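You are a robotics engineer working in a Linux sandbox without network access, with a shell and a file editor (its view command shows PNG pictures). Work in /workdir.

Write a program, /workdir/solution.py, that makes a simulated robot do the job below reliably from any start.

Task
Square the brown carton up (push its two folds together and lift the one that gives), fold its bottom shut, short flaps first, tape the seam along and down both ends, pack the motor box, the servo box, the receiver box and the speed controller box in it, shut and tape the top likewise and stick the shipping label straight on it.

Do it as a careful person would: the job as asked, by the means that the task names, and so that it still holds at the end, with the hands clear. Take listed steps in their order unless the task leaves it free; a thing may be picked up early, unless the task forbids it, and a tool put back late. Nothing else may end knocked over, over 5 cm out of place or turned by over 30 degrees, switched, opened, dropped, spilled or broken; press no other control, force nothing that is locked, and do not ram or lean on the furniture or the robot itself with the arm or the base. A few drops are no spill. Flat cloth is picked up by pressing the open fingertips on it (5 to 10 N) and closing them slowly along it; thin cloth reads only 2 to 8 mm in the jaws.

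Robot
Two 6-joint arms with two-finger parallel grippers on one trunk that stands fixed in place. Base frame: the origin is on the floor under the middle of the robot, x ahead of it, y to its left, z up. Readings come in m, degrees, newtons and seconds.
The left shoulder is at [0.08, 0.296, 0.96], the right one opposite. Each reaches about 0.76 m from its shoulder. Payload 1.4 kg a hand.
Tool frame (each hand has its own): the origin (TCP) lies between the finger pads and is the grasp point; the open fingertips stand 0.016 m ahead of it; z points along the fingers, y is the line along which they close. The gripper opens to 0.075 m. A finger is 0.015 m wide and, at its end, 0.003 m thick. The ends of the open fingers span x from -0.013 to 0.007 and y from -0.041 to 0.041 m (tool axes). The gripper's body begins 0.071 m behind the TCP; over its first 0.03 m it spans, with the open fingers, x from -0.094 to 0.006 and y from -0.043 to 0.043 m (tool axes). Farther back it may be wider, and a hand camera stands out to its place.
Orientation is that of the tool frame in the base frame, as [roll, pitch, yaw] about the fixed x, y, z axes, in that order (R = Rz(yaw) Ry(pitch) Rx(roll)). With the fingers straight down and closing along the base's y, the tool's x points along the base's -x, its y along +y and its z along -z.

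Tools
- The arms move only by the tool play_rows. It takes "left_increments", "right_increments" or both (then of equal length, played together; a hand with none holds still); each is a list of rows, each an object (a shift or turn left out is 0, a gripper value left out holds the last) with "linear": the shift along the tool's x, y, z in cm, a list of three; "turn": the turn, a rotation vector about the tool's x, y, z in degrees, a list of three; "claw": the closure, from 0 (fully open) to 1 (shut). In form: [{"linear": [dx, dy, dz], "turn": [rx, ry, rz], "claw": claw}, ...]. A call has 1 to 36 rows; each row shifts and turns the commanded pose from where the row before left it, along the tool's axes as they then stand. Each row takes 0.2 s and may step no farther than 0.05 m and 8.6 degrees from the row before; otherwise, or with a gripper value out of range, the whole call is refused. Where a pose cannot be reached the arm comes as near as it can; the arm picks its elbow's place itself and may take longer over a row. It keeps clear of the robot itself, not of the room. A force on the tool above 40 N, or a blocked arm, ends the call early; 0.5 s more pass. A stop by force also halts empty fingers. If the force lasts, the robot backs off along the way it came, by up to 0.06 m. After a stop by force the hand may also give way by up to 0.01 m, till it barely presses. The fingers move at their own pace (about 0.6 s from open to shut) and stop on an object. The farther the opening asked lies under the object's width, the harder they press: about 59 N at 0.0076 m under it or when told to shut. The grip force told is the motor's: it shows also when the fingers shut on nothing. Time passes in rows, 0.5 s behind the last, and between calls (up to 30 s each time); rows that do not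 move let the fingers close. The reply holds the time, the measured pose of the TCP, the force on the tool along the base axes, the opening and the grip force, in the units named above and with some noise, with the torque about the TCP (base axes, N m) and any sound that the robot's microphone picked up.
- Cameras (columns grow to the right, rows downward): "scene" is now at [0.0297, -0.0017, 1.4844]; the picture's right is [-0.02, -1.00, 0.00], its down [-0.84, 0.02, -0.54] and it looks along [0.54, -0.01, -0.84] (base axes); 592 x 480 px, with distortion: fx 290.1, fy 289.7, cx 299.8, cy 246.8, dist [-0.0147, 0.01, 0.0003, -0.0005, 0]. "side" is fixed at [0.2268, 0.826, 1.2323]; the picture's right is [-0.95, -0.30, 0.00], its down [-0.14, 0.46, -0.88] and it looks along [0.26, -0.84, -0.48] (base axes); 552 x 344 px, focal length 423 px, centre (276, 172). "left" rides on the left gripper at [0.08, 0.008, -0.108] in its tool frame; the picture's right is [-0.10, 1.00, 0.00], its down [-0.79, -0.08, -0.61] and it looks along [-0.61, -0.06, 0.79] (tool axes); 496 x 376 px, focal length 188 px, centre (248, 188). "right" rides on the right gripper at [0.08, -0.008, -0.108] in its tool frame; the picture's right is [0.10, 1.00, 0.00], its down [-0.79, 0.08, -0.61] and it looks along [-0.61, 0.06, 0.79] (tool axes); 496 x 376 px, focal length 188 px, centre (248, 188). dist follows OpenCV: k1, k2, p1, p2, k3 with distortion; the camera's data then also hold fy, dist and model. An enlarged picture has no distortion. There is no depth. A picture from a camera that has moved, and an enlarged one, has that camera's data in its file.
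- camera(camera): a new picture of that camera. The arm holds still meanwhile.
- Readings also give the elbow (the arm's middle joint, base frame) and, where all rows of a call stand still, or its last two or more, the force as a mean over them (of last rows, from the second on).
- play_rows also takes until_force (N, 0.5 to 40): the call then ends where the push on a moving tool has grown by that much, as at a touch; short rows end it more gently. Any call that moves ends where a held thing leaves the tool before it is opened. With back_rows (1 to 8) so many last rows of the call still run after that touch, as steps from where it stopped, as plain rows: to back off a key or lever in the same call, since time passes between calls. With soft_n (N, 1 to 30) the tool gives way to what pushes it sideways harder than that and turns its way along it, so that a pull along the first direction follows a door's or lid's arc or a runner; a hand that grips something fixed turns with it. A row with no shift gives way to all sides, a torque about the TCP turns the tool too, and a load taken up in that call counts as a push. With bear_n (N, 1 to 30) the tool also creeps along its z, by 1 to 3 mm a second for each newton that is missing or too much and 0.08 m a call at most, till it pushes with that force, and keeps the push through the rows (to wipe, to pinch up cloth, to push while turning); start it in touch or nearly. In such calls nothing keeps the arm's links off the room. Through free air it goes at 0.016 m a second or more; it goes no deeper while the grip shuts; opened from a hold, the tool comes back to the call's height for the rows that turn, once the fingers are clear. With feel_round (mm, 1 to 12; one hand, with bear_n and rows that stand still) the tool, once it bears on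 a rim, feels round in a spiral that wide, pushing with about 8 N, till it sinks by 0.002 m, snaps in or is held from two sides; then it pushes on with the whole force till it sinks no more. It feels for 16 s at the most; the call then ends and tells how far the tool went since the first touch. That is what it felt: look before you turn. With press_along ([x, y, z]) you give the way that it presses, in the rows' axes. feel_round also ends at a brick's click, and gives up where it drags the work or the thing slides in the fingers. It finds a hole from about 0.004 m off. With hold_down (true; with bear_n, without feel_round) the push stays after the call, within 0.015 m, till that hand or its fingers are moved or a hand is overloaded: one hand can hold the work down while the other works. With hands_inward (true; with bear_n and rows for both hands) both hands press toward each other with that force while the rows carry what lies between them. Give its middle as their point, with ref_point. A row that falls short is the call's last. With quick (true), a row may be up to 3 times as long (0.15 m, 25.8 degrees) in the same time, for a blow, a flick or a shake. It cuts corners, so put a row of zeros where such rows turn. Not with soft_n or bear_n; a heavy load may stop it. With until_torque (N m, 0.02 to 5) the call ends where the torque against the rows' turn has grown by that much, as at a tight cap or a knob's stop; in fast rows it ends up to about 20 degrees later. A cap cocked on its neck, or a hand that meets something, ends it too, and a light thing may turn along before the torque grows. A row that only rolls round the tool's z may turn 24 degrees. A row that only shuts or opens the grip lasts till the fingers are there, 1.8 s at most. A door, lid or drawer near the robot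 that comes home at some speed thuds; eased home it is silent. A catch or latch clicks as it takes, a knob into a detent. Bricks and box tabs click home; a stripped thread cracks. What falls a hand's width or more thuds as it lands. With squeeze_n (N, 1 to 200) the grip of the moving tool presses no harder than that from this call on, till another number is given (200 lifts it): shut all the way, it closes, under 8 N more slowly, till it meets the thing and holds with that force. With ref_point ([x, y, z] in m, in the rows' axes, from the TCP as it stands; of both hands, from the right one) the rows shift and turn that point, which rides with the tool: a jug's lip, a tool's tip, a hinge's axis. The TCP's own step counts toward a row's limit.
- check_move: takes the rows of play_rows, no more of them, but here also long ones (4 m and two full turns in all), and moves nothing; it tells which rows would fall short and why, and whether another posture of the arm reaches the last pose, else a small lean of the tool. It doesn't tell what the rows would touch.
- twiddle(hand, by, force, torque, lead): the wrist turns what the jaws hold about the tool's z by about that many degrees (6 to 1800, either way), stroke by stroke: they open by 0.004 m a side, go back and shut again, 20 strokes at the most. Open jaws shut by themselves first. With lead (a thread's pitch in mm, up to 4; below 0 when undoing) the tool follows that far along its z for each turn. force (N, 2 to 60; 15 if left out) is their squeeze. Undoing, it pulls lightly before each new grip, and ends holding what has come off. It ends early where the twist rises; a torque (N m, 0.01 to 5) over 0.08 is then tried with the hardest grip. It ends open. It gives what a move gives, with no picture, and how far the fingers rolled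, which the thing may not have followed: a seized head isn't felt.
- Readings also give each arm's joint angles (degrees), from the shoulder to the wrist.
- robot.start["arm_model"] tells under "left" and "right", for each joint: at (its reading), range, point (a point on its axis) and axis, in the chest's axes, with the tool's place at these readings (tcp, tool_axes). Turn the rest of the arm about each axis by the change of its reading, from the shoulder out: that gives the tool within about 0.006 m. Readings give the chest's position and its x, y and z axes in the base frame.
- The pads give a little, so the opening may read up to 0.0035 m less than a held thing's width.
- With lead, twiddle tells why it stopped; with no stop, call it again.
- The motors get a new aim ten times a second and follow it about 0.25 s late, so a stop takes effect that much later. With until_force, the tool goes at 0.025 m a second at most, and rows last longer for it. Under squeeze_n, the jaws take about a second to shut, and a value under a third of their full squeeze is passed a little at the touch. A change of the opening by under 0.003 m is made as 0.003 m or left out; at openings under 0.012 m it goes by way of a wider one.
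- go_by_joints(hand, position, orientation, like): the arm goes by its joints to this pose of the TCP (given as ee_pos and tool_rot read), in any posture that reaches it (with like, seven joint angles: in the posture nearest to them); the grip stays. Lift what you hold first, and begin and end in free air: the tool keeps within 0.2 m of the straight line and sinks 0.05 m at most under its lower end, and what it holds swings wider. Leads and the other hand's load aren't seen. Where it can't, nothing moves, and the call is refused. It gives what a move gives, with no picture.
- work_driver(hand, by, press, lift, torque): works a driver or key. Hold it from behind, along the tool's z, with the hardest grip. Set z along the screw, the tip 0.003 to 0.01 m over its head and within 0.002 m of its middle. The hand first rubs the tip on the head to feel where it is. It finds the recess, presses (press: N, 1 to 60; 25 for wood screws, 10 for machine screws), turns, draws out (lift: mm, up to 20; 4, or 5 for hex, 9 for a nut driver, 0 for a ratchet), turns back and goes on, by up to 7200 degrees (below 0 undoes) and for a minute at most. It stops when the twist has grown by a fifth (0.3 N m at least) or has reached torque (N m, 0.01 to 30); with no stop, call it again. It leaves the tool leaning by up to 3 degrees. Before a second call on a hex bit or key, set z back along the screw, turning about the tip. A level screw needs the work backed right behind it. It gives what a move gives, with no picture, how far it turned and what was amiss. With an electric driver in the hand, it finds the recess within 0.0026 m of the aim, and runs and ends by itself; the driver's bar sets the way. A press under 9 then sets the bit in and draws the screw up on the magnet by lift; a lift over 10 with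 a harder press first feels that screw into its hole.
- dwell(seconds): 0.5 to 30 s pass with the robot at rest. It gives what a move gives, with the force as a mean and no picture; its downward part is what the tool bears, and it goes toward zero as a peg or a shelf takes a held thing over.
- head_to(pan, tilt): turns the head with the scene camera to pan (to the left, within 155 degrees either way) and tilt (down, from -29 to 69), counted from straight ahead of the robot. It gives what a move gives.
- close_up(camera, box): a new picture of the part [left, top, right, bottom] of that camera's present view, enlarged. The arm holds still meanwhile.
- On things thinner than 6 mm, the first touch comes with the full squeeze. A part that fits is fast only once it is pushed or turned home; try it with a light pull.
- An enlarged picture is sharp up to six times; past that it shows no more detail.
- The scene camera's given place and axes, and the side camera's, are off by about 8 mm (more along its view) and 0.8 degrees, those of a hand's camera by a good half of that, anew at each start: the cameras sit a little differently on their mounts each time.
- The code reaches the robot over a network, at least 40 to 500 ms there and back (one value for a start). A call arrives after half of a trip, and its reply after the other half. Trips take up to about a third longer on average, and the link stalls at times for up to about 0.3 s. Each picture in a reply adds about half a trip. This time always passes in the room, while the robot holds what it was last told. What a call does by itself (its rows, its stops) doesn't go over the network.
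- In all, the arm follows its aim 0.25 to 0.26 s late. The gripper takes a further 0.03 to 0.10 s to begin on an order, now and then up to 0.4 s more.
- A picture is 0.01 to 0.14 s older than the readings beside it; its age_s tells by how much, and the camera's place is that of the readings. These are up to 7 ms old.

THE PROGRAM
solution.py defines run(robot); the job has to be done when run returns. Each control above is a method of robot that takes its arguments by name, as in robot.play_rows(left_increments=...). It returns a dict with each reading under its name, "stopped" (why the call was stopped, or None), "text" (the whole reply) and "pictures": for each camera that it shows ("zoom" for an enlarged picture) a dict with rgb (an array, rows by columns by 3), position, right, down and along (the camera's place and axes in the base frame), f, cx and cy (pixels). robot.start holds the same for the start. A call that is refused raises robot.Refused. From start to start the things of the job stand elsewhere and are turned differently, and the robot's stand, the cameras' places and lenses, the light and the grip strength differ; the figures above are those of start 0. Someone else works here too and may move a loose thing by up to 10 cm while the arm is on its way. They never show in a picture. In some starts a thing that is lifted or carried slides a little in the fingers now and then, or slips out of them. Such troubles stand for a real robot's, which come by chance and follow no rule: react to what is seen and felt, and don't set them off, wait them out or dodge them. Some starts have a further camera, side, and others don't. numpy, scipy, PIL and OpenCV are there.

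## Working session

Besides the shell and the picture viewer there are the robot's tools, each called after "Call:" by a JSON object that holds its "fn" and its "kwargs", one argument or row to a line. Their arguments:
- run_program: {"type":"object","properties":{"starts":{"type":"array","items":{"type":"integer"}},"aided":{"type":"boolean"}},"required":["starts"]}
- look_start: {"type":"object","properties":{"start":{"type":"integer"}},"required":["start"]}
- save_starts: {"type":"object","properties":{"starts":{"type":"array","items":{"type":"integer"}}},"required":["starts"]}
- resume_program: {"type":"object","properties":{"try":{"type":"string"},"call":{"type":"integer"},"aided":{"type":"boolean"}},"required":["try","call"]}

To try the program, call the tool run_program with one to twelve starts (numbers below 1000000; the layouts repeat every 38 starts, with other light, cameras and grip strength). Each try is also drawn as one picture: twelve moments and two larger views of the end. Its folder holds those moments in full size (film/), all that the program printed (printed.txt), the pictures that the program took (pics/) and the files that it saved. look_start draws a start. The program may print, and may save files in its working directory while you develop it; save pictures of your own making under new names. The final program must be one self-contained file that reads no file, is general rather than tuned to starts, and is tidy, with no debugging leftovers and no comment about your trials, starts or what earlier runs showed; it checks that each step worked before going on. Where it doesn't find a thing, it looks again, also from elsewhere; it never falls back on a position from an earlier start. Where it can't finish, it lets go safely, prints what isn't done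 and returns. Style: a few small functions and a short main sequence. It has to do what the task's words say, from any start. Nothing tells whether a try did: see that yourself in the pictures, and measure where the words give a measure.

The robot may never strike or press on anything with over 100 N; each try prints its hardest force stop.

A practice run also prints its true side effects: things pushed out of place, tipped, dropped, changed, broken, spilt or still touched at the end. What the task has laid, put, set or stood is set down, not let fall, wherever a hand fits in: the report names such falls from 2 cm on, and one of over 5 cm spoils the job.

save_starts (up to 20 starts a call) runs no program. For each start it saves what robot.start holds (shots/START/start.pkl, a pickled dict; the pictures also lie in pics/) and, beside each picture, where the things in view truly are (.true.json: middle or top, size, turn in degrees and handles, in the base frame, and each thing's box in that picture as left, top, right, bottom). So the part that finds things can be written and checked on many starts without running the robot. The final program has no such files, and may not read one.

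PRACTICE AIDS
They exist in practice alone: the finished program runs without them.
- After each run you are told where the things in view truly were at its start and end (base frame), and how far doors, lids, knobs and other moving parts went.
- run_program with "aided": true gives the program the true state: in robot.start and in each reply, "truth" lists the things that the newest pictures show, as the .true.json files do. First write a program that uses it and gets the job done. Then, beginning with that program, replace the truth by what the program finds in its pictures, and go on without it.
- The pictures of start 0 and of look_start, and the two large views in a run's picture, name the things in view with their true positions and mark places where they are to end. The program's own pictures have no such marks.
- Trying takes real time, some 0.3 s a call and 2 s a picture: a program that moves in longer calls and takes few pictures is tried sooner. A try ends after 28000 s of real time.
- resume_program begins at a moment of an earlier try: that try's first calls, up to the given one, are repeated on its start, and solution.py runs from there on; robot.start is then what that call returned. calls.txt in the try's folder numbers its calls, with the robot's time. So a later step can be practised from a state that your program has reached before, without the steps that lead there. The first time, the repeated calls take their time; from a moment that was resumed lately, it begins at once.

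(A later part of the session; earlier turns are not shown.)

View /workdir/v/b.png

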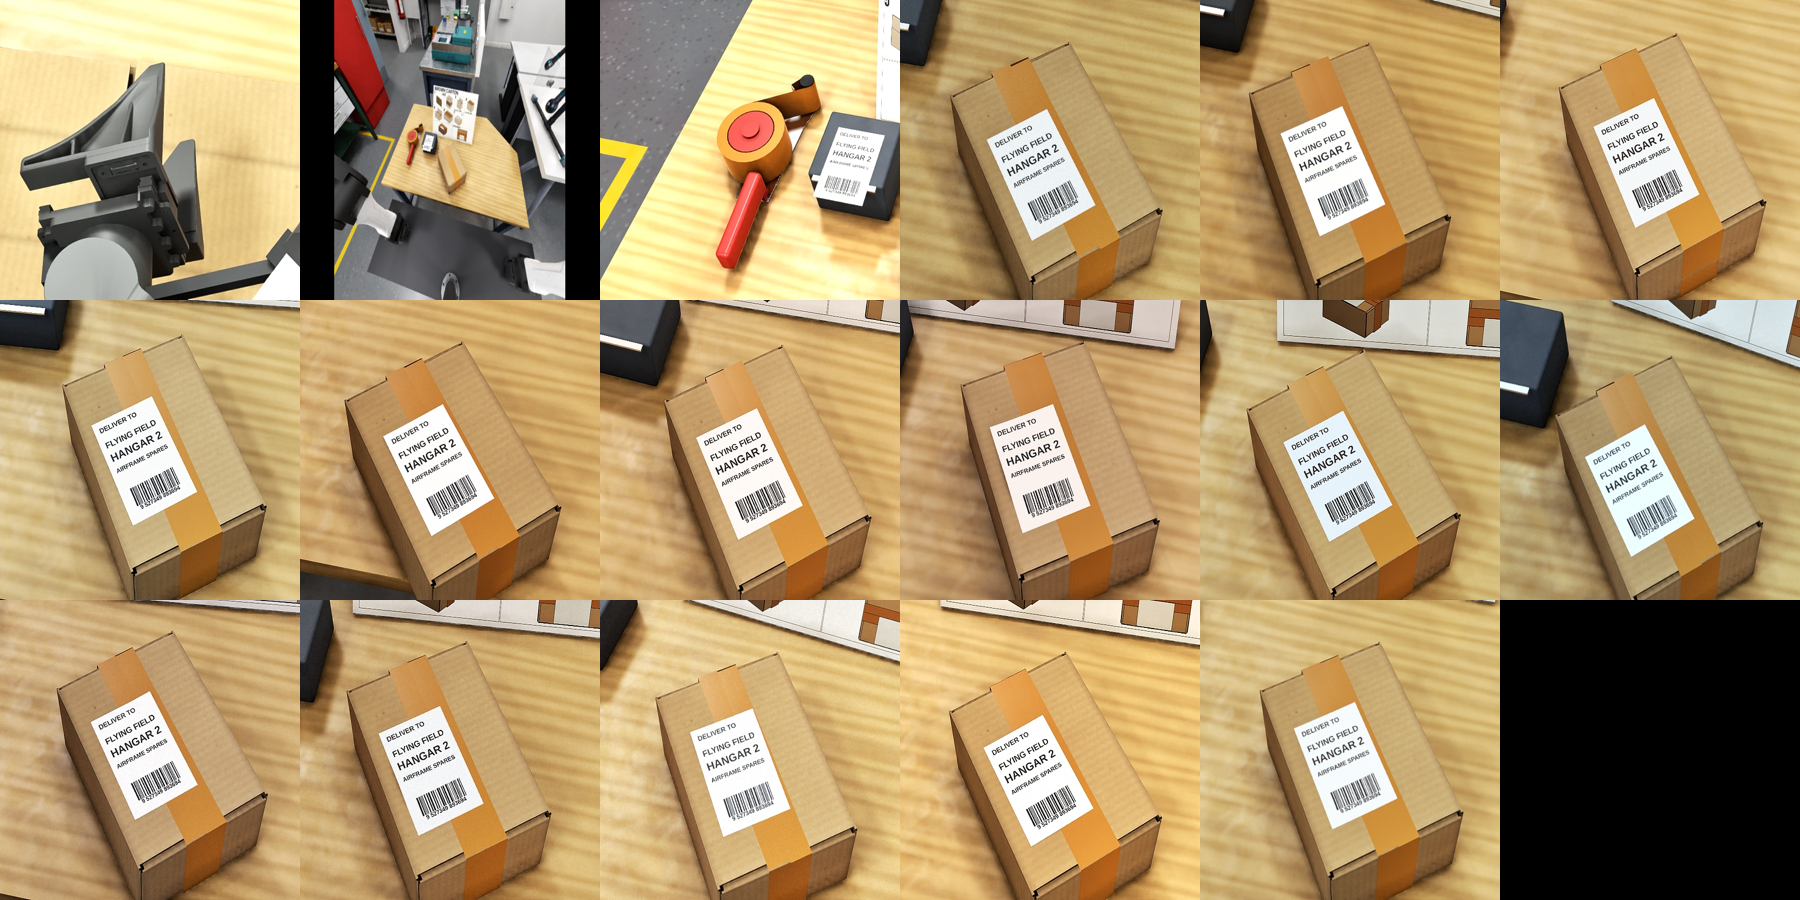

